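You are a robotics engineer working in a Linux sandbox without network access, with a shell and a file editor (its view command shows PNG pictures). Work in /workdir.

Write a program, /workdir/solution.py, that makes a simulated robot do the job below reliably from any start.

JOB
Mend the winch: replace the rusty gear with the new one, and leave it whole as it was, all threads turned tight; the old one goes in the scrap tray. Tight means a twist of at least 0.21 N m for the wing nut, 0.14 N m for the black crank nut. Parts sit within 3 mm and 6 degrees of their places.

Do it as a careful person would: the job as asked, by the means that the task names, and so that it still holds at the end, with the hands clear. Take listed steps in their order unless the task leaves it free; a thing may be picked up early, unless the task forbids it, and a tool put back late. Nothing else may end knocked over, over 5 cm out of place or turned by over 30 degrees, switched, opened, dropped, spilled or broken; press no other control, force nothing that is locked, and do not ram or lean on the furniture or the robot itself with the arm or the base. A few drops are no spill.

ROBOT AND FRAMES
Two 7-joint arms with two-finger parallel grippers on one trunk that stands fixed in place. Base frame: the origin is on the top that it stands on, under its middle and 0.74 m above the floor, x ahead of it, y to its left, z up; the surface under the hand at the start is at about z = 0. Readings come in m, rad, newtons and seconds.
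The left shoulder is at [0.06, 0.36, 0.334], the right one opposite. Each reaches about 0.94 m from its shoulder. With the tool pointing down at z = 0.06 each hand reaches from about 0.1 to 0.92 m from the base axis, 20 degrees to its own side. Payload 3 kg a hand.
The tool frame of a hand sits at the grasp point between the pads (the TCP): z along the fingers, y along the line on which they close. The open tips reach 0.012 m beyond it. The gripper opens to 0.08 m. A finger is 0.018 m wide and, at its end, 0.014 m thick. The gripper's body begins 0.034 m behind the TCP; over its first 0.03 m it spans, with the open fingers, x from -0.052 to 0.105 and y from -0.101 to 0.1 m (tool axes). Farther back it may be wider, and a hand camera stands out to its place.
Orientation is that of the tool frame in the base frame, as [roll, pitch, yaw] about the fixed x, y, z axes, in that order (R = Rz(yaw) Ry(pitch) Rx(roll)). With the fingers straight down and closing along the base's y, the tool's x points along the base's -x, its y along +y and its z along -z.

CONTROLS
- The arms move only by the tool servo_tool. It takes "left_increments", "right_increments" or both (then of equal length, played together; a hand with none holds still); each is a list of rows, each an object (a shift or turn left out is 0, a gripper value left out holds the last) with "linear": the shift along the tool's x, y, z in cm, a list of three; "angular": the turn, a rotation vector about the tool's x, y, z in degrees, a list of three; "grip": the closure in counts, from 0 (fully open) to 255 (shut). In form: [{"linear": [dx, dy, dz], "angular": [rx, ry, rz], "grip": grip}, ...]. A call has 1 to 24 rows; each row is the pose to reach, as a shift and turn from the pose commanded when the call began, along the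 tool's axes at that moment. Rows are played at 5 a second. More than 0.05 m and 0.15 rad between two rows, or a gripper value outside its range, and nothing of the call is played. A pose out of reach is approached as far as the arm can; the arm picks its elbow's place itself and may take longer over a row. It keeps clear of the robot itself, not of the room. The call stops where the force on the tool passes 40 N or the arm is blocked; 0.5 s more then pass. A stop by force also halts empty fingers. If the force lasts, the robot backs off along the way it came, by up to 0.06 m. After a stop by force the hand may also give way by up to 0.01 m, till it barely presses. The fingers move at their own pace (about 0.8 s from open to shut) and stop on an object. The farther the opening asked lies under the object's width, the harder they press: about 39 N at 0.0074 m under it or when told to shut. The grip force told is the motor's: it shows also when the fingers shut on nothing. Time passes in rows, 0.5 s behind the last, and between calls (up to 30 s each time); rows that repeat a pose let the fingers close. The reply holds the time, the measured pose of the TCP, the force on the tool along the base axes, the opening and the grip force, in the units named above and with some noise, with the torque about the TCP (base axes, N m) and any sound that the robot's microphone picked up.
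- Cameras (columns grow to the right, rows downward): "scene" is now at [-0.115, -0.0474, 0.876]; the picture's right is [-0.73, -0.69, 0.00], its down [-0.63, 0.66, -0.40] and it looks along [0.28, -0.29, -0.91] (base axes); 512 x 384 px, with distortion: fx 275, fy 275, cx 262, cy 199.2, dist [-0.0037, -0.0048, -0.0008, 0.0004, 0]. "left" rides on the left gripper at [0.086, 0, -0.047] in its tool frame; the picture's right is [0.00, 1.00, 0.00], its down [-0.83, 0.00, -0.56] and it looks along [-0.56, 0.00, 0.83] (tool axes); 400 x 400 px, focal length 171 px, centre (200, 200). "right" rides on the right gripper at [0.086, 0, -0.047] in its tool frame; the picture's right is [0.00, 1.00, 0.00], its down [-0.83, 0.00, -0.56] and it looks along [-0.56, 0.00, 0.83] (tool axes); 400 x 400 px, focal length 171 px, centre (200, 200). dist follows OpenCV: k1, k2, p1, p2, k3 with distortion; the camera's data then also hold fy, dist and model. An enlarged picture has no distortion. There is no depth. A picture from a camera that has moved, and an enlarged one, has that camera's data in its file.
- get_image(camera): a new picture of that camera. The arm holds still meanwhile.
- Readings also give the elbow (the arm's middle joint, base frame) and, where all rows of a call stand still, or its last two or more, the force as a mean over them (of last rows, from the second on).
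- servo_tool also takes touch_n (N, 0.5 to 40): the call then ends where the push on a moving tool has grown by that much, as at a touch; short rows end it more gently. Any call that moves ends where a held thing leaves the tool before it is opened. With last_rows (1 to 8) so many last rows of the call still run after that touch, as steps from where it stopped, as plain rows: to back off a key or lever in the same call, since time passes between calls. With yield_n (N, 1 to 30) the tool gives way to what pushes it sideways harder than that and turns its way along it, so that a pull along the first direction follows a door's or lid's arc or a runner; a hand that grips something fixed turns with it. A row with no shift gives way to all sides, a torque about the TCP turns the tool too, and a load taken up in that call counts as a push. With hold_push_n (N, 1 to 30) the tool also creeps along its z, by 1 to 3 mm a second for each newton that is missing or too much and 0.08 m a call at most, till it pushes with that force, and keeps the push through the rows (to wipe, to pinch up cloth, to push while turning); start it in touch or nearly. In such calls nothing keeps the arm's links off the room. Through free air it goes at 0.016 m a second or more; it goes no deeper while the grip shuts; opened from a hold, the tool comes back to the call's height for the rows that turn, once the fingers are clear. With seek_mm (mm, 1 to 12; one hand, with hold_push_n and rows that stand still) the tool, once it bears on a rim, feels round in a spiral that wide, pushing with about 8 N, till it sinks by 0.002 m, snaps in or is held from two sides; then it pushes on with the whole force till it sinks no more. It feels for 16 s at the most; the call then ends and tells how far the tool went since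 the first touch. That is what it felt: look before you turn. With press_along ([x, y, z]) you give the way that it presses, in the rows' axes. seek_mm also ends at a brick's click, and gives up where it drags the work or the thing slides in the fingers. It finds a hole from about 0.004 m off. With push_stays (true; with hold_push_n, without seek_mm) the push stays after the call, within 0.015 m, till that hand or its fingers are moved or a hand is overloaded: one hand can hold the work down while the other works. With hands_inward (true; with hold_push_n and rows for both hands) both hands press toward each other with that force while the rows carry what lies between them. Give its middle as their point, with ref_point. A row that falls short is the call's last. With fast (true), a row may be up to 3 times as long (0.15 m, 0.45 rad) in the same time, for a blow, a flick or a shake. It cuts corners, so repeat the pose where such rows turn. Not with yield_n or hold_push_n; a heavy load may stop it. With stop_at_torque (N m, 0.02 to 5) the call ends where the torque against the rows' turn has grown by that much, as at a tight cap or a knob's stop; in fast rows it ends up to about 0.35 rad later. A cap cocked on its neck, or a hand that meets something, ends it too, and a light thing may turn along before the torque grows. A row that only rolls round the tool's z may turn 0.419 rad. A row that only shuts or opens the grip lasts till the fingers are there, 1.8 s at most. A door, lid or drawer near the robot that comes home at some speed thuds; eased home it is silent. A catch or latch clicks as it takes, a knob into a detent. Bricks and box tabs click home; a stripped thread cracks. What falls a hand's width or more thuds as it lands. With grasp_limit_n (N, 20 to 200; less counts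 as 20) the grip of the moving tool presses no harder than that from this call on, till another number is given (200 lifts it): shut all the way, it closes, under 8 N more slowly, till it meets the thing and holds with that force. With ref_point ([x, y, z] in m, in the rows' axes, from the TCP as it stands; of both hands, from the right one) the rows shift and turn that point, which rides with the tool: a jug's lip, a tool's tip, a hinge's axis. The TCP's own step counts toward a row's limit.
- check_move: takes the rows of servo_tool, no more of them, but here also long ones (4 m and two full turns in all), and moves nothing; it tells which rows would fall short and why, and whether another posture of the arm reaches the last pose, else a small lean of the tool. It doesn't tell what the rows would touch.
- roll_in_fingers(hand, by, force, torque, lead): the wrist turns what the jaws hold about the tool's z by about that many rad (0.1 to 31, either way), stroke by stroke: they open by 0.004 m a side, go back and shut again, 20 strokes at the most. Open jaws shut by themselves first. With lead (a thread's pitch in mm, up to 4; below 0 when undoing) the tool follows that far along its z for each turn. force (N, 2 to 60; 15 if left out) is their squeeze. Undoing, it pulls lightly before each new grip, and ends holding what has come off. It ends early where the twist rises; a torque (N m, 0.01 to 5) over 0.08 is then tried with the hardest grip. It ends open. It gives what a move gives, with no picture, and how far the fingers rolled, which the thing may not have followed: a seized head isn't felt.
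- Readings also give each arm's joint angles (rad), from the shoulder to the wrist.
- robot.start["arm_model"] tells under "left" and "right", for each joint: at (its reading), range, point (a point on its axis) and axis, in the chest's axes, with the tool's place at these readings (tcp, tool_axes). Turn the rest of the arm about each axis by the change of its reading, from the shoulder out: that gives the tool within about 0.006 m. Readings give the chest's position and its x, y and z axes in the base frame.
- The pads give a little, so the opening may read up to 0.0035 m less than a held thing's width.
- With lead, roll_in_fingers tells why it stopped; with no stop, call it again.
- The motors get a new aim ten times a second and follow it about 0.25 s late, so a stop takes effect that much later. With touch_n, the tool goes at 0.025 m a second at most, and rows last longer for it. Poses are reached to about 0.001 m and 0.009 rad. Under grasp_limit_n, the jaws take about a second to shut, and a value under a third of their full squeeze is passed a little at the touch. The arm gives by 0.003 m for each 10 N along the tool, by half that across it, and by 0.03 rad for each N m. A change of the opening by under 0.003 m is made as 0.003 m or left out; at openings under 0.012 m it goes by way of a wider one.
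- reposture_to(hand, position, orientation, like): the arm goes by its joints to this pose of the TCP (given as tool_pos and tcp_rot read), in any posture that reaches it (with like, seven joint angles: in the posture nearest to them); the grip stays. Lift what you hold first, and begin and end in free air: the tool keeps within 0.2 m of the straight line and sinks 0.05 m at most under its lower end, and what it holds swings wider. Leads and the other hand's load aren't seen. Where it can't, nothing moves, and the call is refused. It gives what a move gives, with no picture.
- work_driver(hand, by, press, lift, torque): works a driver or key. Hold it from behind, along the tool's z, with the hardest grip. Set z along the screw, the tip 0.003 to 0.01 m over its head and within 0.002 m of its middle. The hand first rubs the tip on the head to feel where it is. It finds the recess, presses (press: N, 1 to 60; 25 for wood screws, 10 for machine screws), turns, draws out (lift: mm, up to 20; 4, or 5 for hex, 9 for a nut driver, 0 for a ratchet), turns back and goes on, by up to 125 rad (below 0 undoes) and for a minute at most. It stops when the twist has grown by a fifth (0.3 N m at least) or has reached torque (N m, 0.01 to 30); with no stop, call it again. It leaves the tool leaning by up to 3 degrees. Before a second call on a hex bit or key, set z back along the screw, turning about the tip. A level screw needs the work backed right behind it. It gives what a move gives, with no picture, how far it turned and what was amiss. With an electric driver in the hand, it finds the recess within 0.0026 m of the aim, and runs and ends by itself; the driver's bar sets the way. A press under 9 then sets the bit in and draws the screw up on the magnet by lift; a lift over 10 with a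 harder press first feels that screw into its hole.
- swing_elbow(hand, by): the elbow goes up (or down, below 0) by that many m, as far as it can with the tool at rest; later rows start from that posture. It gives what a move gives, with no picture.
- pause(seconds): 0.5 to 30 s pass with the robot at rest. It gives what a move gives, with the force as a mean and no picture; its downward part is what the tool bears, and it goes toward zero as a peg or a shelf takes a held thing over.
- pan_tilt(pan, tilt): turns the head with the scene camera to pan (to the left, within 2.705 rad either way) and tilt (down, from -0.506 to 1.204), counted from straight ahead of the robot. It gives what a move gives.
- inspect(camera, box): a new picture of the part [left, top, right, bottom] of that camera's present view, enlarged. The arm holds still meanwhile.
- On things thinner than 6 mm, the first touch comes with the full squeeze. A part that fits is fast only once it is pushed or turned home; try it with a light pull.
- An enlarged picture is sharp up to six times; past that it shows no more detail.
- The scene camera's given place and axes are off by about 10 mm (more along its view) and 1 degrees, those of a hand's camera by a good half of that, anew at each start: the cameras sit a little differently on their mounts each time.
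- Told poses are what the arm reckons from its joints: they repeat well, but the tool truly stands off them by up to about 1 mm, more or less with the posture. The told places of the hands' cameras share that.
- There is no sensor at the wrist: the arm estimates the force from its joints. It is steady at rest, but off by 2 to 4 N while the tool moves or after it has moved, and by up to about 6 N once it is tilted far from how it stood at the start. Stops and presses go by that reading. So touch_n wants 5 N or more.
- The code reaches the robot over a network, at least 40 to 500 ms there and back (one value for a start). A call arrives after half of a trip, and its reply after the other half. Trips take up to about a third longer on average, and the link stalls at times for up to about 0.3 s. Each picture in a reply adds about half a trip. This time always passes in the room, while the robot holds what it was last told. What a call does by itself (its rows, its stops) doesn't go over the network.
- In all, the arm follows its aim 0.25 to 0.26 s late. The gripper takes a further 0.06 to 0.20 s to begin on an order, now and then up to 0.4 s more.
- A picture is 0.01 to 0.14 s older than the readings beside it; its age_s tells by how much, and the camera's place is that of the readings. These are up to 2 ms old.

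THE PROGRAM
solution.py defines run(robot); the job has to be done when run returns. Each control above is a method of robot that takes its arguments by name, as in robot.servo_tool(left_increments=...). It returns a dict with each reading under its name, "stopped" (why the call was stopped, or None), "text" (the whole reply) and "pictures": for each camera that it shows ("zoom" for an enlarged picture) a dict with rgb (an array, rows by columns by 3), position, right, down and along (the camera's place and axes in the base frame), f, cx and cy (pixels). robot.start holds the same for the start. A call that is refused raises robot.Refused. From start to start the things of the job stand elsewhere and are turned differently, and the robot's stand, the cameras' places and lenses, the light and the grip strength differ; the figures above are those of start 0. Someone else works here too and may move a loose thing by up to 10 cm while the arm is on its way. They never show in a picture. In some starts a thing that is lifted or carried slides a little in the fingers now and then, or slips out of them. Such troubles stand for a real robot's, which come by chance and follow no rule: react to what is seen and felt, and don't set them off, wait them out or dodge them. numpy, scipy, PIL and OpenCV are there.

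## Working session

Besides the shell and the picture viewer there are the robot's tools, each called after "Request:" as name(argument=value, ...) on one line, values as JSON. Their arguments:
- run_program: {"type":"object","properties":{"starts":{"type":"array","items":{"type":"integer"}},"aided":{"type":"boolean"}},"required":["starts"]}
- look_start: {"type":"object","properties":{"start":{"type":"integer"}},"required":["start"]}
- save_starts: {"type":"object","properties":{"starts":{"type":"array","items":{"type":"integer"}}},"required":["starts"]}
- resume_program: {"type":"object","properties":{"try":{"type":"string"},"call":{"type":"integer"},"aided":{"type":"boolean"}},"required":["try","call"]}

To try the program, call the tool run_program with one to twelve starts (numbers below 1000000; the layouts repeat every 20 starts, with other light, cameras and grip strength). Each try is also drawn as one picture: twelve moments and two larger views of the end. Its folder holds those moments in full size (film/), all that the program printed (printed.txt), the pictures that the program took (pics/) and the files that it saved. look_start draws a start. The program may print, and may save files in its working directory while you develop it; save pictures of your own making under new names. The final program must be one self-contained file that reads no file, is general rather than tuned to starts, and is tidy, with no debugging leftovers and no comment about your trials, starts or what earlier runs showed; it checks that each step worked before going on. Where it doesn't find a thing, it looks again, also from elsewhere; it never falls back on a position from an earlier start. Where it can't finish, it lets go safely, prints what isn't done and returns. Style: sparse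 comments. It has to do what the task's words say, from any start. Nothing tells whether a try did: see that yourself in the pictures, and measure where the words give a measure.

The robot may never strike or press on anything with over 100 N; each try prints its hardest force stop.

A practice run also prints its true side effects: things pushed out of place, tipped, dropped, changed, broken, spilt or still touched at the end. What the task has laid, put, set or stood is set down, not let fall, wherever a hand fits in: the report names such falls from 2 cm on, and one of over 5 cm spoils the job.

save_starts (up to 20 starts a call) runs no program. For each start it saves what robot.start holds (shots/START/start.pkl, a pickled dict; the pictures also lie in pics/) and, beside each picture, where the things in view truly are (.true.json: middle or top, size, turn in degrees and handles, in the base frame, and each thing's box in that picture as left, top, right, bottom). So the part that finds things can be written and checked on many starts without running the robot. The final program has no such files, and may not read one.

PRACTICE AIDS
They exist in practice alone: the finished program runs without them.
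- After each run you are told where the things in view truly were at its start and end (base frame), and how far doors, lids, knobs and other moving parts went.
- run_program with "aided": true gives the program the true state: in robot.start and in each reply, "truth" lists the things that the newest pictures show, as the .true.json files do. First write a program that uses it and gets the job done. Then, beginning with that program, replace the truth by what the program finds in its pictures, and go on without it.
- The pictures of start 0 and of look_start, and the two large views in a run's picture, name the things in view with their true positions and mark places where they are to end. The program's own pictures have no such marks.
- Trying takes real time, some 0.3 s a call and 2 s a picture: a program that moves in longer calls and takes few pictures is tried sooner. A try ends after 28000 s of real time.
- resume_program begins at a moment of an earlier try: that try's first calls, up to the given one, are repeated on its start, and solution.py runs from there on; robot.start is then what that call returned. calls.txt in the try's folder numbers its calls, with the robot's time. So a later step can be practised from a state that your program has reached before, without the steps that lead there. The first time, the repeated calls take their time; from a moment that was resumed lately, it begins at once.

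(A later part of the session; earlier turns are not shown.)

```bash
cd /workdir; cat src/40_arm.py src/50_things.py
```

```text
FLIP = pose(R=np.diag([-1.0, 1.0, -1.0]))
HIGH = 0.33  # the fingers pass over everything on the bench
WRIST = 2.0  # how far the wrist is turned from its middle, rad
TILTS = 0, 0.33, -0.33, 0.6, -0.55
# Points on the hand's underside in the tool's axes: its bar, the pieces before and behind that, the camera and the wrist.
BODY = np.array([[x, y, z] for xs, half, z in ((np.linspace(-0.022, 0.022, 5), 0.1, -0.031), ((-0.033, 0.033), 0.1, -0.075),
                                               ((-0.053, -0.038), 0.04, -0.042), ((0.05,), 0.025, -0.065), ((0.07, 0.088, 0.106), 0.025, -0.048))
                 for x in xs for y in np.linspace(-half, half, round(half / 0.00625) + 1)]
                + [*0.065 * circle(12) - 0.13 * Z, *0.075 * circle(12) - 0.2 * Z, *0.075 * circle(12) - 0.28 * Z])


class Setback(Exception):
    """A step went wrong in a way that a new look and try may mend."""


class Stuck(Exception):
    """The job can't go on."""


def hand(p, yaw):
    return level(p, yaw) @ FLIP


def hand_yaw(T):
    return np.arctan2(-T[..., 1, 0] - T[..., 0, 1], T[..., 1, 1] - T[..., 0, 0])


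def fingertips(width):
    return np.array([[x, side * (width / 2 + y), z] for x in (-0.009, 0.009) for side in (-1, 1)
                     for y, z in ((0, 0.012), (0.014, 0.012), (0.025, -0.018))])


class Arm:
    def __init__(self, robot, side):
        self.robot, self.side = robot, side
        self.sign = 1 if side == 'right' else -1
        self.shoulder = np.array(robot.start['arm_model'][side]['point'][0]) * [1, 1, 0]
        self.read(robot.start)
        self.goal = self.at
        picture = robot.start['pictures'][side]
        self.mount = Mount(inverse(self.at) @ camera_pose(picture))
        self.lens = picture['f'], picture['cx']
        self.home = self.station(0.34, -0.15)
        self.held, self.held_width = None, 0.0  # the part in the fingers
        self.bumps = 0

    def read(self, reply):
        def get(name):
            return np.array(reply['%s_%s' % (self.side, name)], float)

        self.at = pose(get('tool_pos'), Rotation.from_euler('xyz', get('tcp_rot')).as_matrix())
        self.force, self.twist = get('ft_force'), get('wrist_torque')[2]
        self.width, self.joints = float(get('width')), get('joint angles')
        return reply

    def radius(self, p):
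        return np.linalg.norm((p - self.shoulder)[..., :2], axis=-1)

    def bearing(self, p):
        return np.arctan2(p[..., 1] - self.shoulder[1], p[..., 0] - self.shoulder[0])

    def inward(self, T):
        return self.sign * self.bearing(T[:3, 3])

    def around(self, radius, bearing, z):
        return self.shoulder + [radius * math.cos(bearing), radius * math.sin(bearing), z]

    def middle(self, p):
        """The yaw at which the wrist is in the middle of its range."""
        return self.bearing(p) + self.sign * PI / 4

    def wrist(self, T):
        return wrap(hand_yaw(T) - self.middle(T[..., :3, 3]))

    def over(self, p, wrist=0.0):
        return hand(p, self.middle(p) + wrist)

    def station(self, radius, inward):
        return self.over(self.around(radius, self.sign * inward, HIGH))

    def crowding(self, p):
        """How far (m) places lie outside the zone in which this hand works with ease."""
        other = np.linalg.norm((p - self.shoulder * [1, -1, 0])[..., :2], axis=-1)
        gaps = 0.31 - self.radius(p), self.radius(p) - 0.74, 0.265 - other, 0.2 - np.linalg.norm(p[..., :2], axis=-1)
        return np.maximum(gaps, 0).sum(0)

    def strain(self, T):
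        return self.crowding(T[..., :3, 3] - 0.2 * T[..., :3, 2]) + 0.2 * np.maximum(abs(self.wrist(T)) - WRIST, 0)

    def rows(self, poses, widths=None):
        rows, last = [], np.zeros(3)
        for k, T in enumerate(poses):
            step = inverse(self.goal) @ T
            vector = turn_vector(step[:3, :3])
            if norm(last) > 2 and vector @ last < 0:
                vector = vector - 2 * PI * unit(vector)
            last = vector
            rows.append({'linear': (step[:3, 3] * 100).tolist(), 'angular': np.degrees(vector).tolist()})
            if widths and widths.get(k) is not None:
                rows[-1]['grip'] = int(round(np.clip(255 * (1 - widths[k] / 0.08), 0, 255)))
        return {self.side + '_increments': rows}

    def reaches(self, poses):
        return 'fall short' not in self.robot.check_move(**self.rows(poses))['text']

    def play(self, poses, widths=None, **options):
        """One call of up to 24 poses; widths maps a row to the opening asked there. Tells why it stopped."""
        start = self.goal
        stopped = self.read(self.robot.servo_tool(**self.rows(poses, widths), **options))['stopped']
        self.goal = self.at if stopped else poses[-1]
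        if stopped and "row's line" in stopped:
            way = unit(poses[-1][:3, 3] - start[:3, 3])
            self.goal = moved(poses[-1], way * (way @ (self.at[:3, 3] - poses[-1][:3, 3])))
        if self.held and self.width < 0.4 * self.held_width:
            part, self.held = self.held, None
            part.pose, part.lost = self.at @ part.in_hand, True
            raise Setback('the %s slipped out of the fingers' % part.name)
        return stopped

    def line(self, start, end, count=40):
        """Poses on a straight way that keeps off the shoulder and never winds the wrist past its stops."""
        a, b = start[:3, 3], end[:3, 3]
        wrists = [self.wrist(T) for T in (start, end)]
        leans = [turn_vector(hand(0 * Z, hand_yaw(T))[:3, :3].T @ T[:3, :3]) for T in (start, end)]
        length, poses = norm((b - a)[:2]), []
        for t in np.linspace(0, 1, count + 1):
            p = a + t * (b - a)
            nearest = min(self.radius(a) + t * length / 2, self.radius(b) + (1 - t) * length / 2, 0.32)
            p = self.around(max(self.radius(p), nearest), self.bearing(p), p[2])
            poses.append(self.over(p, wrists[0] + t * (wrists[1] - wrists[0])) @ pose(R=turn(leans[0] + t * (leans[1] - leans[0]))))
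        return np.array(poses)

    def follow(self, poses, step=0.03, swing=0.13, width=None, **options):
        """Plays a way, cut into rows of that length; tells why it stopped."""
        poses = [self.goal] + list(poses)
        moves = [(b[:3, 3] - a[:3, 3], turn_vector(b[:3, :3] @ a[:3, :3].T)) for a, b in zip(poses, poses[1:])]
        cost = np.cumsum([0] + [max(norm(shift) / step, norm(vector) / swing, 1e-6) for shift, vector in moves])
        count, rows = math.ceil(cost[-1]), []
        for place in np.interp(np.arange(1, count + 1) / count * cost[-1], cost, range(len(cost))):
            k = min(int(place), len(moves) - 1)
            shift, vector = ((place - k) * part for part in moves[k])
            rows.append(pose(poses[k][:3, 3] + shift, turn(vector) @ poses[k][:3, :3]))
        for k in range(0, count, 24):
            stopped = self.play(rows[k:k + 24], {0: width}, **options)
            if stopped:
                return stopped
        return None

    def miss(self, target):
        off = inverse(target) @ self.at
        return max(norm(off[:3, 3]), 0.08 * norm(turn_vector(off[:3, :3])))

    def resting(self):
        return self.miss(self.home) < 0.02

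    def run_through(self, poses, within=0.003, **options):
        """A way through free air that has to arrive; else the hand goes back."""
        start = self.goal
        if self.follow(poses, **options):
            self.bumps += 1
            raise (Setback if self.bumps < 5 else Stuck)('the %s arm met something on its way' % self.side)
        for _ in range(2):
            if within < self.miss(poses[-1]) < 0.03:
                self.goal = self.at
                self.follow(poses[-1:])
        if self.miss(poses[-1]) > max(within, 0.003):
            self.goal = self.at
            self.follow([start, *poses[:np.argmin([self.miss(T) for T in poses])]][::-1])
            self.goal = self.at
            raise Setback('the %s arm fell short' % self.side)

    def move(self, target, within=0.003, **options):
        self.run_through(self.line(self.goal, target), within, **options)

    def rise(self, z, **options):
        if self.goal[2, 3] < z - 0.001:
            self.run_through([moved(self.goal, (z - self.goal[2, 3]) * Z)], 0.01, **options)

    def lower(self, target, force=6):
        """Goes slowly down until the push grows by force; tells how far over the target it ended."""
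        self.goal = moved(self.goal, (self.at - self.goal)[2, 3] * Z)
        if not self.follow([moved(target, max((self.goal - target)[2, 3] - 0.003, 0) * Z), target], 0.0035, touch_n=force):
            self.goal = moved(target, (self.at - target)[:3, 3] * [1, 1, 0])  # a slow descent shows the aim's drift
        return (self.at - target)[2, 3]

    def pull(self, height, force):
        """Goes slowly up; tells whether nothing held the hand back."""
        target = moved(self.goal, height * Z)
        return not self.follow([target], 0.005, touch_n=force) and self.force[2] > -force

    def jaws(self, width):
        self.play([self.goal], {0: width})

    def grips(self, width):
        """Tells whether the shut fingers have something of up to that width between them."""
        self.held_width = self.width
        return 0.001 < self.width < width + 0.0035

    def let_go(self, gap):
        part, self.held = self.held, None
        if part:
            part.pose = self.at @ part.in_hand
        self.jaws(self.width + gap)

    def rest(self):
        self.read(self.robot.pause(seconds=0.5))

    def straighten(self):
        """Brings an elbow that has drifted sideways back up."""
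        if abs(self.joints[2]) > 0.45 and not self.twisted():
            self.read(self.robot.swing_elbow(hand=self.side, by=0.2))

    def twisted(self):
        """Tells whether the shoulder has wound half round, which swings the elbow wide on the way outward."""
        return abs(self.joints[2]) > 1.7

    def untwist(self):
        T = self.goal
        like = [self.inward(T), 0, 0, 2.0, 0, 1.13, -PI / 4 - self.sign * self.wrist(T)]
        self.read(self.robot.reposture_to(hand=self.side, position=T[:3, 3].tolist(), like=np.array(like).tolist(),
                                          orientation=Rotation.from_matrix(T[:3, :3]).as_euler('xyz').tolist()))
        self.goal = self.at

    def look(self, points=None, margin=0.01):
        """A picture from the hand, enlarged round the points."""
        self.rest()
        if points is None:
            return View(self.robot.get_image(camera=self.side)['pictures'][self.side], self.mount, self.width, self.at[:3, 3])
        f, half = self.lens
        c = apply(inverse(self.at @ self.mount.true()), points)
        depth = np.maximum(c[:, 2:], 0.03)
        uv, pad = f * c[:, :2] / depth + half, f * margin / depth
        low, high = (uv - pad).min(0).clip(0, 2 * half), (uv + pad).max(0).clip(0, 2 * half)
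        size = int(np.clip((high - low).max(), half / 3, 2 * half))
        corner = ((low + high - size) / 2).clip(0, 2 * half - size).astype(int)
        reply = self.robot.inspect(camera=self.side, box=corner.tolist() + (corner + size).tolist())
        return View(reply['pictures']['zoom'], self.mount, self.width, self.at[:3, 3])


# How freely a pose may be fitted: three shifts (m) and three turns (rad).
ON_BENCH = 0.005, 0.005, 0.0003, 0.003, 0.003, 0.2
FALLEN = 0.005, 0.005, 0.001, 0.15, 0.15, 0.2
PROPPED = 0.005, 0.005, 0.005, 0.3, 0.3, 0.3
ON_PIN = 0.0005, 0.0005, 0.002, 0.035, 0.035, 0.3
IN_HAND = 0.001, 0.0005, 0.001, 0.005, 0.02, 0.01
SLID = 0.002, 0.0005, 0.004, 0.01, 0.1, 0.02
THREAD = 12 * PI  # the length of the winch's threads
GAP = 0.014  # by how much the fingers open wider than what they take


class Thing:
    """Something that the job needs; period is the turn after which it looks the same."""

    def __init__(self, name, shape, colour, period):
        self.name, self.shape, self.colour, self.period = name, shape, colour, period
        self.pose, self.lost, self.falls = None, False, ()

    def corners(self):
        return apply(self.pose, self.shape.corners())

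    def outline(self):
        return np.concatenate([self.shape.corners(), self.shape.edges[::5, 0]])

    def extent(self):
        return norm(np.ptp(self.shape.corners(), axis=0)) / 2

    def turns(self, span, step=0.003):
        """Turns about z to try within that span, each moving the thing's rim by step."""
        step /= np.linalg.norm(self.shape.corners()[:, :2], axis=1).max()
        return grid(min(span, self.period / 2), step, ([1],))[:, 0]

    def resting(self, R):
        """The pose in which the thing lies on the origin with that orientation, and the height of its middle."""
        corners = self.shape.corners() @ R.T
        low, high = corners.min(0), corners.max(0)
        return pose(-np.r_[(low + high)[:2] / 2, low[2]], R), (high - low)[2] / 2


class Part(Thing):
    """A thing that the fingers take at grip, with the hand at one of the yaws; falls are the turns that lay it over."""

    def __init__(self, name, shape, colour, period, seat, grip, yaws, falls=(), waist=0.0, lever=0.01, sag=0.0, deeper=0.0):
        super().__init__(name, shape, colour, period)
        self.seat, self.grip, self.yaws = pose(seat), np.array(grip), np.radians(yaws)
        self.falls, self.waist = falls, waist  # fallen over, it is held at its waist
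        self.lever = lever  # how far from its axis it has to fit
        self.sag = pose(R=turn(-sag * X))  # how it hangs on its seat
        self.deeper = deeper  # how much lower a leaning hand has to take it
        self.in_hand = None

    def fallen(self):
        return self.pose is not None and lean(self.pose) > 0.4

    def toppling(self):
        """The level axis about which the part has fallen over."""
        across = self.pose[:3, 0 if abs(self.pose[2, 2]) > 0.9 or self.period != 2 * PI else 1] * [1, 1, 0]
        return unit(across * (1 if np.cross(Z, self.pose[:3, 2]) @ across >= 0 else -1))

    def holds(self, anyhow=False):
        """Poses of the tool on the part that serve to fit it or stand it up; with anyhow, only to move it on the bench."""
        frame, grip, yaws = np.eye(4), self.grip - anyhow * self.deeper * Z, self.yaws
        ways = itertools.product(yaws, [0])
        if self.fallen():
            p, axis = apply(self.pose, self.waist * Z), self.toppling()
            p[2] = max(p[2], self.corners()[:, 2].min() + 0.013)
            frame, grip, yaws = inverse(self.pose) @ level(p, math.atan2(-axis[0], axis[1])), 0 * Z, ()
            ways = (0, 0.78), (PI, -0.5)
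        if anyhow:
            ways = itertools.product(yaws if len(yaws) > 2 else np.arange(12) * PI / 6, TILTS)
        holds = [frame @ hand(grip + (0.009 * math.sin(abs(tilt)) + 0.012 * (math.cos(tilt) - 1)) * Z, yaw) @ pose(R=turn(tilt * Y))
                 for yaw, tilt in ways]
        return [hold for hold in holds if apply(inverse(hold), self.shape.corners())[:, 2].min() > -0.03 and 0 < self.span(hold) < 0.06]

    def stances(self, anyhow=False):
        """How it may be set down: upright, or, if it has fallen over, as nearly so as the hand gets it."""
        if not self.fallen():
            return [np.eye(4)]
        angles = [0] if anyhow else np.minimum(lean(self.pose) - np.array([0, 0.25, 0.5]), [1.6, 1.35, 1.1])
        return [self.resting(turn(-angle * self.toppling()) @ self.pose[:3, :3])[0] for angle in angles]

    def span(self, hold):
        """How wide the part is between the pads."""
        ticks = np.arange(-0.05, 0.05, 0.0004)
        points = apply(hold, grid(0.009, 0.003, (X, Z))[:, None] + 0.002 * Z + ticks[:, None] * Y)
        inside = sum((points @ planes[:, :3].T + planes[:, 3] < 0).all(2).any(0) for planes, _ in self.shape.solids)
        return np.ptp(ticks[inside > 0]) if inside.any() else 0.0


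class Nut(Part):
    """A threaded part. Open fingers drive wings after some play, and rise by hop to turn back over them."""

    def __init__(self, *part, pitch, tight, play=0.0, hop=0.0, **more):
        super().__init__(*part, **more)
        self.pitch, self.tight, self.play, self.hop = pitch, tight, play, hop
        self.width = self.span(hand(self.grip, 0))
        self.opening = self.width + 0.011
        self.driving = self.opening if play else 0.0
        self.undone = 0.0  # rad from its tight place

    def height(self, turned=0.0):
        return np.clip(self.undone + turned, 0, THREAD) * self.pitch / (2 * PI)


def gear(name, colour):
    return Part(name, gear_shape(), colour, PI / 3, (SPINDLE, 0, 0.012), (0, 0, 0.085), range(30, 360, 60), [1.6 * X], 0.062)


def wing_nut(x):
    falls = [turn_vector(UPRIGHT[:3, :3] @ turn(roll * Z)) for roll in (-0.35, 0, 0.35)] + [2.1 * X, PI * X]
    return Nut('wing nut', wing_shape(), 'steel', PI, (x, 0, 0.058), (0, 0, 0.024), (0, 180), falls, 0.012,
               pitch=0.001, tight=0.21, play=0.5, hop=0.01, deeper=0.0095)


def black_nut():
    return Nut('black nut', knob_shape(), 'black', 0, (SPINDLE, 0, 0.1), (0, 0, 0.0155), range(0, 360, 30), [1.57 * X, PI * X], 0.01,
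               pitch=0.00125, tight=0.14)


def crank():
    return Part('crank', crank_shape(), 'steel', 2 * PI, (SPINDLE, 0, 0.0835), (0, 0, 0.0185), (0, 180),
                np.outer([-1.57, -1.0, -0.5, 0.5, 1.0, 1.57], Y), 0.02, sag=0.052)


def cover_plate():
    return Part('cover plate', plate_shape(), 'blue', 2 * PI, (0, 0, 0.054), (-0.03, 0, 0.0155), (0, 180),
                [0.25 * Y, -0.25 * Y], lever=STUD)


class Winch(Part):
    """The frame with the parts that are on it. Whole, it is held by the cover plate, leaning away from the crank."""
    AXLE = -0.09 * X  # led by its other end, it turns about this point

    def __init__(self, parts):
        super().__init__('winch', frame_shape(), 'blue', 2 * PI, (0, 0, 0), (0, 0, 0), ())
        self.frame, self.fitted = self.shape, {}
        for part in parts:
            self.take(part, part.seat)

    def take(self, part, seat):
        self.fitted[part], part.pose, part.lost = seat, None, False
        self.rebuild()

    def give_up(self, part):
        part.pose = self.pose @ self.fitted.pop(part)
        self.rebuild()

    def rebuild(self):
        self.shape = Shape().add(self.frame)
        for part, seat in self.fitted.items():
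            self.shape.add(part.shape, seat @ part.sag)

    def covers(self, point):
        return (abs(apply(inverse(self.pose), point)[:2]) < [0.095, 0.05]).all()

    def holds(self, anyhow=False):
        return [pose([x, 0, z], turn(tilt * Y)) @ hand(0 * Z, yaw)
                for x, z, tilt, yaw in ((-0.04, 0.068, -0.2, 0), (-0.04, 0.068, -0.35, PI), (0.083, 0.059, 0.5, PI), (0.083, 0.059, 0.6, 0))]

    def bends(self, places, hold):
        """The turns before and after the straight way to each place. Held at its end, it only runs lengthwise."""
        steps = inverse(self.pose) @ places
        shifts = steps[:, :3, :3] @ self.AXLE + steps[:, :3, 3] - self.AXLE
        first = wrap(np.arctan2(shifts[:, 1], shifts[:, 0]), PI) * (np.linalg.norm(shifts, axis=1) > 0.01) * (hold[0, 3] > 0)
        return first, np.arctan2(steps[:, 1, 0], steps[:, 0, 0]) - first

    def effort(self, places, hold):
        return abs(np.array(self.bends(places, hold))).sum(0) * (0.1 if hold[0, 3] > 0 else 1)

    def sweep(self, place, hold):
        (first,), (second,) = self.bends(place[None], hold)
        a, b = apply(self.pose, self.AXLE), apply(place, self.AXLE)
        ticks = np.linspace(0, 3, 25)
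        shares, angles = np.interp(ticks, range(4), [0, 0, 1, 1]), np.interp(ticks, range(4), [0, first, first, first + second])
        return np.array([level(a + share * (b - a), heading(self.pose) + angle) @ pose(-self.AXLE) for share, angle in zip(shares, angles)])
```

```bash
cd /workdir; cat src/60_eyes.py src/70_hands.py
```

```text
SEEN = 0.47  # the least support of a thing that is where it is thought to be


class Eyes:
    """Keeps track of where the things are."""

    def __init__(self, robot):
        self.robot, self.bench = robot, Bench()
        self.arms = [Arm(robot, side) for side in ('right', 'left')]
        self.old, self.new = gear('rusty gear', 'rust'), gear('new gear', 'gold')
        self.plate, self.crank, self.knob = cover_plate(), crank(), black_nut()
        self.wings = [wing_nut(-STUD), wing_nut(STUD)]
        self.stack = [self.plate, *self.wings, self.crank, self.knob]
        self.winch = Winch([self.old] + self.stack)
        self.tray = Thing('scrap tray', tray_shape(), 'red', PI)
        self.origin = None  # where the winch belongs

    def where(self, thing):
        return self.winch.pose @ self.winch.fitted[thing] if thing in self.winch.fitted else thing.pose

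    def loose(self, *apart):
        held = [arm.held for arm in self.arms]
        return [thing for thing in [self.winch, self.tray, self.old, self.new] + self.stack
                if thing.pose is not None and thing not in [*held, *apart]]

    def heights(self, *apart, margin=0.015):
        return self.bench.heights([(thing.shape, thing.pose) for thing in self.loose(*apart) if not thing.lost], margin)

    def around(self, thing):
        """The shapes that may hide a thing."""
        held = [(arm.held.shape, arm.at @ arm.held.in_hand) for arm in self.arms if arm.held not in (None, thing)]
        return [(other.shape, other.pose) for other in self.loose(thing) if not other.lost] + held

    def patches(self, view, thing):
        """Where a picture shows the thing's colour, at the height of its middle."""
        z, area = thing.resting(np.eye(3))[1], thing.extent() ** 2
        return [view.on_level(uv, z) for uv in blobs(view, thing.colour, z, 0.1 * area, 3.5 * area)]

    def identify(self, views, thing, point, falls=(), floors=(0,)):
        """The pose that best explains what is seen toward a point, and how well (0 if it isn't the thing)."""
        best, step, others = (0, None), thing.extent() / 25, self.around(thing)
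        for fall, floor in itertools.product([0 * Z, *falls], floors):
            T, z = thing.resting(turn(fall))
            middle = views[0].on_level(views[0].project(point), floor + z) - z * Z
            if len(floors) == 1 or (floor > 0) == self.winch.covers(middle):
                poses = [level(middle, yaw) @ T for yaw in np.arange(0, 2 * PI if fall.any() else thing.period + 0.01, 0.1)]
                T, quality = match(views, thing.shape, poses, grid(12 * step, step), step, FALLEN if fall.any() else ON_BENCH, others)
                share = np.mean([colour_share(view, thing.colour, thing.shape, T) for view in views])
                twin = any(other.name == thing.name and norm((self.where(other) - T)[:2, 3]) < 0.015
                           for other in self.loose(thing) + list(self.winch.fitted))
                if quality > max(best[0], 0.4) and share > 0.2 and not twin:
                    best = quality, T
        return best

    def spot(self, views, thing):
        """Looks for a standing thing at each patch of its colour; tells whether it is there."""
        tried, found = [], [(0, None)]
        for point in (point for view in views for point in self.patches(view, thing)):
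            near = sorted((view for view in views if view.inside(view.project(point), 10)), key=lambda view: -view.scale(point))[:3]
            if near and found[-1][0] < 0.58 and all(norm(point - other) > thing.extent() / 3 for other in tried):
                tried.append(point)
                found.append(self.identify(near, thing, point))
        thing.pose = max(found, key=lambda entry: entry[0])[1]
        return thing.pose is not None

    def trace(self, view, thing):
        """Refines the pose of a thing on the bench."""
        standing = lean(thing.pose) < 0.1 and thing.pose[2, 3] < 0.002
        for span, reach, step in ((0.04 if thing is self.winch else 0.3, 0.008, 0.001), (0.5, 0.024, 0.002)):
            poses = turned(thing.pose, thing.turns(span, 3 * step))
            T, quality = match([view], thing.shape, poses, grid(reach, step), step, ON_BENCH if standing else FALLEN, self.around(thing))
            if quality > SEEN + 5 * (reach - 0.008):
                thing.pose = level(T[:3, 3] * [1, 1, 0], heading(T)) if standing else T
                return
        thing.lost = True
        raise Setback('the %s is not where it was' % thing.name)

    def trace_fitted(self, view, part):
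        """Refines the turn and height of a part on the winch; tells whether it is seen there."""
        winch, seat = self.winch, self.winch.fitted[part]
        winch.give_up(part)
        found = []
        for span, heights in ((0.1, [-0.001, 0, 0.001]), (PI, np.arange(-0.002, 0.032, 0.001) + part.seat[2, 3] - seat[2, 3])):
            poses = turned(part.pose @ part.sag, part.turns(span))
            found.append(match([view], part.shape, poses, np.outer(heights, Z), 0.001, ON_PIN, self.around(part)))
            if found[0][1] > 0.6:
                break
        T, quality = found[-1] if found[-1][1] > found[0][1] + 0.05 else found[0]
        seen = quality > SEEN and quality * colour_share(view, part.colour, part.shape, T) > 0.16
        if seen:
            z = T[2, 3] if abs(T[2, 3] - seat[2, 3]) > 0.003 else seat[2, 3]
            seat = level(np.r_[seat[:2, 3], z], heading(T) - heading(winch.pose))
        winch.take(part, seat)
        return seen

    def trace_held(self, arm):
        """Looks whether the held part has slid in the fingers, and notes how it sits then."""
        part = arm.held
        view = arm.look(apply(arm.at @ part.in_hand, part.shape.corners()), 0.02)
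        axes, before = view.tool[:3, :3], view.tool @ part.in_hand
        quality = support([view], part.shape, fit([view], part.shape, before, IN_HAND, axes=axes, reaches=(3, 2, 1.5)))
        poses = [view.tool @ pose(R=turn(tilt * Y)) @ part.in_hand for tilt in np.linspace(-0.6, 0.6, 25)]
        T, better = match([view], part.shape, poses, grid(0.012, 0.001, axes.T[::2] * [[0.5], [1]]), 0.001, SLID, axes=axes)
        slid = better > max(0.55, quality + 0.2)
        if slid:
            part.in_hand = inverse(view.tool) @ T
        return slid

    def sight(self, arm, thing):
        """A close look at a thing that is about to be touched, or has just been."""
        fitted = thing in self.winch.fitted
        whole = self.winch if fitted else thing
        view = arm.look(whole.corners(), 0.025)
        self.trace(view, whole)
        if fitted and not self.trace_fitted(view, thing):
            self.winch.give_up(thing)
            thing.lost = True
            raise Setback('the %s is not on the winch' % thing.name)

    def on_seat(self, arm, part):
        """Looks whether a lost part has dropped onto its pin."""
        last = part.pose
        if norm((self.winch.pose @ part.seat - last)[:2, 3]) > 0.04:
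            return False
        view = arm.look(self.winch.corners(), 0.025)
        self.trace(view, self.winch)
        self.winch.take(part, level(part.seat[:3, 3], heading(last) - heading(self.winch.pose)))
        seen = self.trace_fitted(view, part)
        if not seen:
            self.winch.give_up(part)
            part.pose, part.lost = last, True
        return seen

    def guesses(self, arm, thing, reach):
        """Close pictures of the patches of a lost thing's colour within that reach of its last place, each with the pose that fits it."""
        last = thing.pose[:3, 3] * [1, 1, 0]
        wide = arm.look(last + reach * circle(8), thing.extent())
        points = sorted((p for p in self.patches(wide, thing) + [last] if norm(p - last) < reach + thing.extent()), key=lambda p: norm(p - last))
        found = []
        for point in points[:6]:
            view = arm.look(point[None], 2 * thing.extent())
            quality, T = self.identify([view], thing, point, thing.falls, (0, 0.009, 0.058) if len(thing.falls) else (0,))
            if quality:
                found.append((view, T))
            if quality > 0.75:
                break
        return found

    def second_look(self, arm, thing, view, guess):
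        """How well a guess holds from another side, and the pose that both pictures show."""
        views, others, found = [view, arm.look(apply(guess, thing.shape.corners()), 0.025)], self.around(thing), []
        depths = grid(0.02, 0.001, [unit((guess - view.camera())[:3, 3])])
        for shifts, spread, handicap in ((grid(0.003, 0.001), FALLEN if lean(guess) > 0.05 else ON_BENCH, 0), (depths, PROPPED, 0.07)):
            T = match(views, thing.shape, turned(guess, thing.turns(0.2)), shifts, 0.001, spread, others)[0]
            each = [support([one], thing.shape, fit([one], thing.shape, T, np.full(6, 0.001), others, reaches=(3, 2)), others) for one in views]
            found.append(((min(each) + np.mean(each)) / 2 - handicap, T))
        return max(found, key=lambda entry: entry[0])

    def found_at(self, thing, T):
        if thing is self.winch:
            self.origin = T @ inverse(thing.pose) @ self.origin
        thing.pose, thing.lost = T, False
        self.bench.bare |= self.bench.footprint(thing.corners(), 0.01)


OVER = 0.135  # empty fingers pass over the loose parts, wherever they are


class Hands(Eyes):
    """Moves the hands and carries things."""

    def __init__(self, robot):
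        super().__init__(robot)
        self.shunned = []  # places where setting something down went wrong

    def route(self, arm, start, end, field, points):
        """A way that stays low but clears everything; it ends over end if that isn't clear."""
        poses = arm.line(start, end)
        z = poses[:, 2, 3]
        needed = np.maximum(z + self.bench.overlap(field, poses, points) + 0.018 + 0.02 * arm.bumps, min(z[0], z[-1]))
        needed[[0, -1]] = np.maximum(needed[[0, -1]], z[[0, -1]])
        steps = np.linalg.norm(np.diff(poses[:, :2, 3], axis=0), axis=1) + 0.1 * abs(np.diff(arm.wrist(poses))) + 0.002
        along = np.r_[0, np.cumsum(steps)]
        poses[:, 2, 3] = (needed - abs(along[:, None] - along)).max(1)
        return poses

    def load(self, part, in_hand, width):
        """Points of the hand and of what it holds, in the tool's axes."""
        return np.concatenate([BODY, fingertips(width)] + ([apply(in_hand, part.outline())] if part else []))

    def way(self, arm, target, width=None):
        """Raises the hand as the way to the target needs it, and gives that way."""
        if not arm.held:
            arm.rise(min(OVER, target[2, 3]))
        points = self.load(arm.held, arm.held and arm.held.in_hand, max(width or 0, arm.width))
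        poses = self.route(arm, arm.goal, target, self.heights(), points)
        arm.rise(poses[0, 2, 3])
        return poses

    def go(self, arm, target, width=None, within=0.003):
        for _ in range(3):
            if arm.twisted():
                arm.run_through(self.way(arm, moved(arm.station(0.55, 0.95), 0.02 * Z)), 0.01)  # the upper arm stands upright there
                arm.untwist()
            watched = arm.inward(target) < min(0.6, arm.inward(arm.goal) - 0.2)
            *stretches, last = np.array_split(self.way(arm, target, width), 4 if watched else 1)
            for stretch in stretches:
                arm.run_through(stretch, 0.03)
                arm.straighten()
                if arm.twisted():
                    break
            else:
                return arm.run_through(last, within, width=width)
        raise Setback('the %s arm keeps winding up' % arm.side)

    def make_way(self, *arms):
        """Sends the other arms to their places of rest."""
        for arm in self.arms:
            if arm not in arms and not arm.resting():
                self.go(arm, arm.home, within=0.01)
                arm.straighten()

    def travel(self, arm, target, width=None, within=0.003):
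        self.make_way(arm)
        self.go(arm, target, width, within)
        arm.straighten()

    def look_about(self, arm, stations):
        """Wide pictures from high up; a station is a distance and a bearing from the shoulder, and the hand's yaw."""
        views = []
        for radius, inward, yaw in stations:
            self.travel(arm, hand(arm.station(radius, inward)[:3, 3], arm.sign * yaw), within=0.01)
            views.append(arm.look())
        return views

    def survey(self):
        """Looks along the bench with both hands, maps it, and finds the winch, the new gear and the tray."""
        for arm in self.arms:
            arm.rise(HIGH)
            arm.straighten()
        views = []
        for arm in sorted(self.arms, key=lambda arm: -arm.inward(arm.at)):
            own = self.look_about(arm, [(0.36, 0.8, PI / 2), (0.34, -0.15, -1.0)])
            sight_fingers(own + [View(self.robot.start['pictures'][arm.side], arm.mount, self.robot.start[arm.side + '_width'])])
            self.bench.learn(*own)
            outward = max(angle for angle in (0.15, 0.5, 0.8)
                          if angle < 0.2 or self.bench.is_bare(arm.station(0.35, -angle)[:3, 3] - 0.13 * arm.sign * Y))
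            arm.home = arm.station(0.35, -outward)
            views += own + self.look_about(arm, [(0.35, -outward, 1.3)])
            self.bench.learn(views[-1])
        further = list(itertools.product([(0.33, 0.1, 1.5), (0.4, 1.0, 0.5), (0.4, 0.4, -0.5)], self.arms))
        for thing in (self.winch, self.new, self.tray):
            while not self.spot(views, thing):
                if not further:
                    raise Stuck('the %s is nowhere to be seen' % thing.name)
                station, arm = further.pop()
                views += self.look_about(arm, [station])
            self.bench.bare |= self.bench.footprint(thing.corners(), 0.02)
        self.origin = self.winch.pose

    def find(self, thing):
        """Looks for a thing that has slipped or was moved, from several sides and ever farther round."""
        last, cells = thing.pose[:3, 3], self.bench.cells
        arm = min(self.arms, key=lambda arm: arm.crowding(last) + 0.1 * arm.resting())
        over = cells.reshape(-1, 3)[(self.bench.distance(last) + 10 * arm.crowding(cells)).argmin()]
        guesses, checked = [], [(0, None)]
        for wrist, height, reach in ((0, 0.2, 0.12), (1.7, 0.2, 0.12), (-1.7, 0.2, 0.15), (0.8, 0.3, 0.35), (-0.8, 0.3, 0.35), (1.7, 0.2, 0.35)):
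            with contextlib.suppress(Setback):
                self.travel(arm, arm.over(over + height * Z, wrist), within=0.01)
            if thing in [self.old, self.new] + self.stack and self.on_seat(arm, thing):
                return
            checked += [self.second_look(arm, thing, *guess) for guess in guesses]
            quality, T = max(checked, key=lambda entry: entry[0])
            if quality > SEEN + 0.05 + 0.1 * (reach < 0.2):
                return self.found_at(thing, T)
            guesses = self.guesses(arm, thing, reach)
        raise Stuck('the %s is lost' % thing.name)

    def choose(self, part, places, costs, arms, anyhow=False, seats=False):
        """The easiest arm, hold and place to carry a part to, or None. Seats on the winch are known to have room."""
        holder = [arm for arm in self.arms if arm.held is part]
        source = holder[0].goal @ part.in_hand if holder else self.where(part)
        fields, options = [self.heights(part, margin=margin) for margin in (0.015, 0.005, 0)], []
        for hold in [inverse(part.in_hand)] if holder else part.holds(anyhow):
            opening = part.span(hold) + GAP
            start, ends = source @ hold, places @ hold
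            cramped, blocked = (not holder and part not in self.winch.fitted and max(
                0, self.bench.overlap(wide, start[None], BODY)[0], self.bench.overlap(near, start[None], fingertips(opening))[0])
                for wide, near in zip(fields, fields[1:]))
            if blocked > 0.003:
                continue
            crowded = self.bench.overlap(fields[0], ends, self.load(part, inverse(hold), opening)).clip(0) * (not seats)
            for arm in holder or arms:
                strain = arm.strain(ends) + (0 if holder else arm.strain(start))
                total = costs + 3 * (strain + cramped) + 10 * (blocked + crowded) + 0.2 * lean(start @ FLIP) + 2 * opening
                total += 0.02 * (abs(arm.wrist(start)) + abs(arm.wrist(ends))) + 0.05 * arm.resting()
                best = [k for k in total.argsort() if crowded[k] < 0.001][:2]
                options += [(total[k], strain[k], arm, hold, places[k]) for k in best]
        for _, strain, arm, hold, place in sorted(options, key=lambda option: option[0])[:25]:
            onward = self.route(arm, source @ hold, place @ hold, fields[0], self.load(part, inverse(hold), part.span(hold)))
            if self.feasible(arm, strain, [*onward[::5], place @ hold, moved(place @ hold, 0.04 * Z)], source @ hold):
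                return arm, hold, place
        return None

    def feasible(self, arm, strain, onward, start):
        """Tells whether the arm gets to start and along the onward way; near the edge of its reach the robot is asked."""
        if 0.005 < strain < 0.2:
            self.make_way(arm)
            return arm.reaches([*self.route(arm, arm.goal, start, self.heights(), self.load(None, None, 0.05))[::5], start, *onward])
        return strain < 0.2

    def spots(self, part, arms, carriers, anyhow):
        """Places on the bench within easy reach of these arms, and what it costs to use each."""
        cells = self.bench.cells[::4, ::4]

        def distance(T):
            return np.linalg.norm(cells - T[:3, 3] * [1, 1, 0], axis=-1)

        crowding = sum(arm.crowding(cells) for arm in arms)
        apart = [(self.tray.pose, 0.21, 2), (self.winch.pose, 0.17, 2)] + [(other.pose, 0.11, 1) for other in self.loose(part)]
        apart += [(arm.home, 0.25, 8) for arm in self.arms if {*arms, *carriers} - {arm}] + [(T, 0.08, 8) for T in self.shunned]
        cost = sum(weight * (gap - distance(T)).clip(0) for T, gap, weight in apart)
        cost += 0.4 * distance(self.where(part)) + 10 * crowding + 2 * (0.13 - self.bench.elbow_room()[::4, ::4]).clip(0)
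        free = (self.heights(part, margin=0.04)[::4, ::4] < 0) & (crowding < 0.01)
        best = cost[free].argsort()[:250]
        options = [(level(p, k * PI / 6) @ stance, value + lean(stance))
                   for stance in part.stances(anyhow) for p, value in zip(cells[free][best], cost[free][best]) for k in range(12)]
        if not options:
            raise Stuck('there is no room on the bench for the %s' % part.name)
        places, costs = (np.array(column) for column in zip(*options))
        if anyhow and part.holds():  # there it has to be open to a proper hold
            field, points = self.heights(part), self.load(None, None, 0.05)
            costs += np.min([3 * arm.strain(places @ hold) + 10 * self.bench.overlap(field, places @ hold, points).clip(0)
                             for hold in part.holds() for arm in arms], 0)
        return places, costs

    def nearest_hold(self, part, hold, wanted):
        """The same hold on a part that was seen anew, turned by the part's symmetry toward the wanted pose."""
        off = turn_vector((inverse(self.where(part)) @ wanted @ inverse(hold))[:3, :3])[2]
        return level(0 * Z, off - (wrap(off, part.period) if part.period else 0)) @ hold

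    def grasp(self, arm, part, hold):
        """Takes a part in the fingers after a look at it; gives the hold that it used."""
        wanted, width = self.where(part) @ hold, part.span(hold)
        self.travel(arm, moved(wanted, max(0.03, OVER - wanted[2, 3]) * Z), width + GAP)
        while True:
            self.sight(arm, part)
            hold = self.nearest_hold(part, hold, wanted)
            target = self.where(part) @ hold
            gap = max((arm.goal - target)[2, 3], 0.025)
            arm.move(moved(target, gap * Z))
            if gap < 0.06:
                break
            arm.move(moved(target, 0.025 * Z))
        if arm.lower(target, 8) > 0.002:
            raise Setback('the fingers came down on something beside the %s' % part.name)
        arm.jaws(0)
        if not arm.grips(width):
            raise Setback('the fingers missed the %s' % part.name)
        off = inverse(arm.at) @ target
        part.in_hand = pose(off[:3, 3] * [1, 0, 1], turn(turn_vector(off[:3, :3]) * Y)) @ inverse(hold)
        return hold

    def lift(self, arm, part):
        """Draws a grasped part straight up until it is clear; one that sticks is put back."""
        start, seat = arm.goal, self.winch.fitted.get(part)
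        if seat is not None:
            self.winch.give_up(part)
        arm.held = part
        depth = self.bench.overlap(self.heights(margin=0.01), arm.goal[None], apply(part.in_hand, part.outline()))[0]
        if not arm.pull(max(depth, 0) + 0.018, 12):
            arm.lower(start)
            self.release(arm)
            if seat is None:
                part.lost = True
            else:
                self.winch.take(part, seat)
            raise Setback('the %s is stuck' % part.name)

    def set_down(self, arm, place):
        part = arm.held
        self.shunned.append(place)
        self.travel(arm, moved(place, 0.028 * Z) @ inverse(part.in_hand))
        self.trace_held(arm)
        target = place @ inverse(part.in_hand)
        arm.move(moved(target, max((arm.goal @ part.in_hand - place)[2, 3], 0.01) * Z))
        if (arm.goal - target)[2, 3] > 0.03:
            arm.move(moved(target, 0.02 * Z))
        if arm.lower(moved(target, -0.008 * Z)) > 0.016:
            raise Setback('the %s met something before it stood' % part.name)
        self.shunned.pop()
        self.release(arm)
        part.lost = lean(place) > 0.1
        if part.lost:
            return self.find(part)
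        part.pose = level(np.r_[part.pose[:2, 3], place[2, 3]], heading(part.pose))
        self.sight(arm, part)

    def release(self, arm):
        arm.let_go(GAP)
        arm.rise(arm.goal[2, 3] + 0.03)

    def take_up(self, part, plan):
        """Lifts a part as planned, unless it is in the hand; gives the place, as the hold now needs it."""
        arm, hold, place = plan
        if arm.held is not part:
            place = place @ hold @ inverse(self.grasp(arm, part, hold))
            self.lift(arm, part)
        return place

    def park(self, part, arms, users):
        """Carries a part with one of the arms to a free place that the users reach."""
        for anyhow in (False, part not in self.winch.fitted):
            plan = self.choose(part, *self.spots(part, users, arms, anyhow), arms, anyhow)
            if plan:
                return self.set_down(plan[0], self.take_up(part, plan))
        raise Stuck('there is no way to put the %s aside' % part.name)
```

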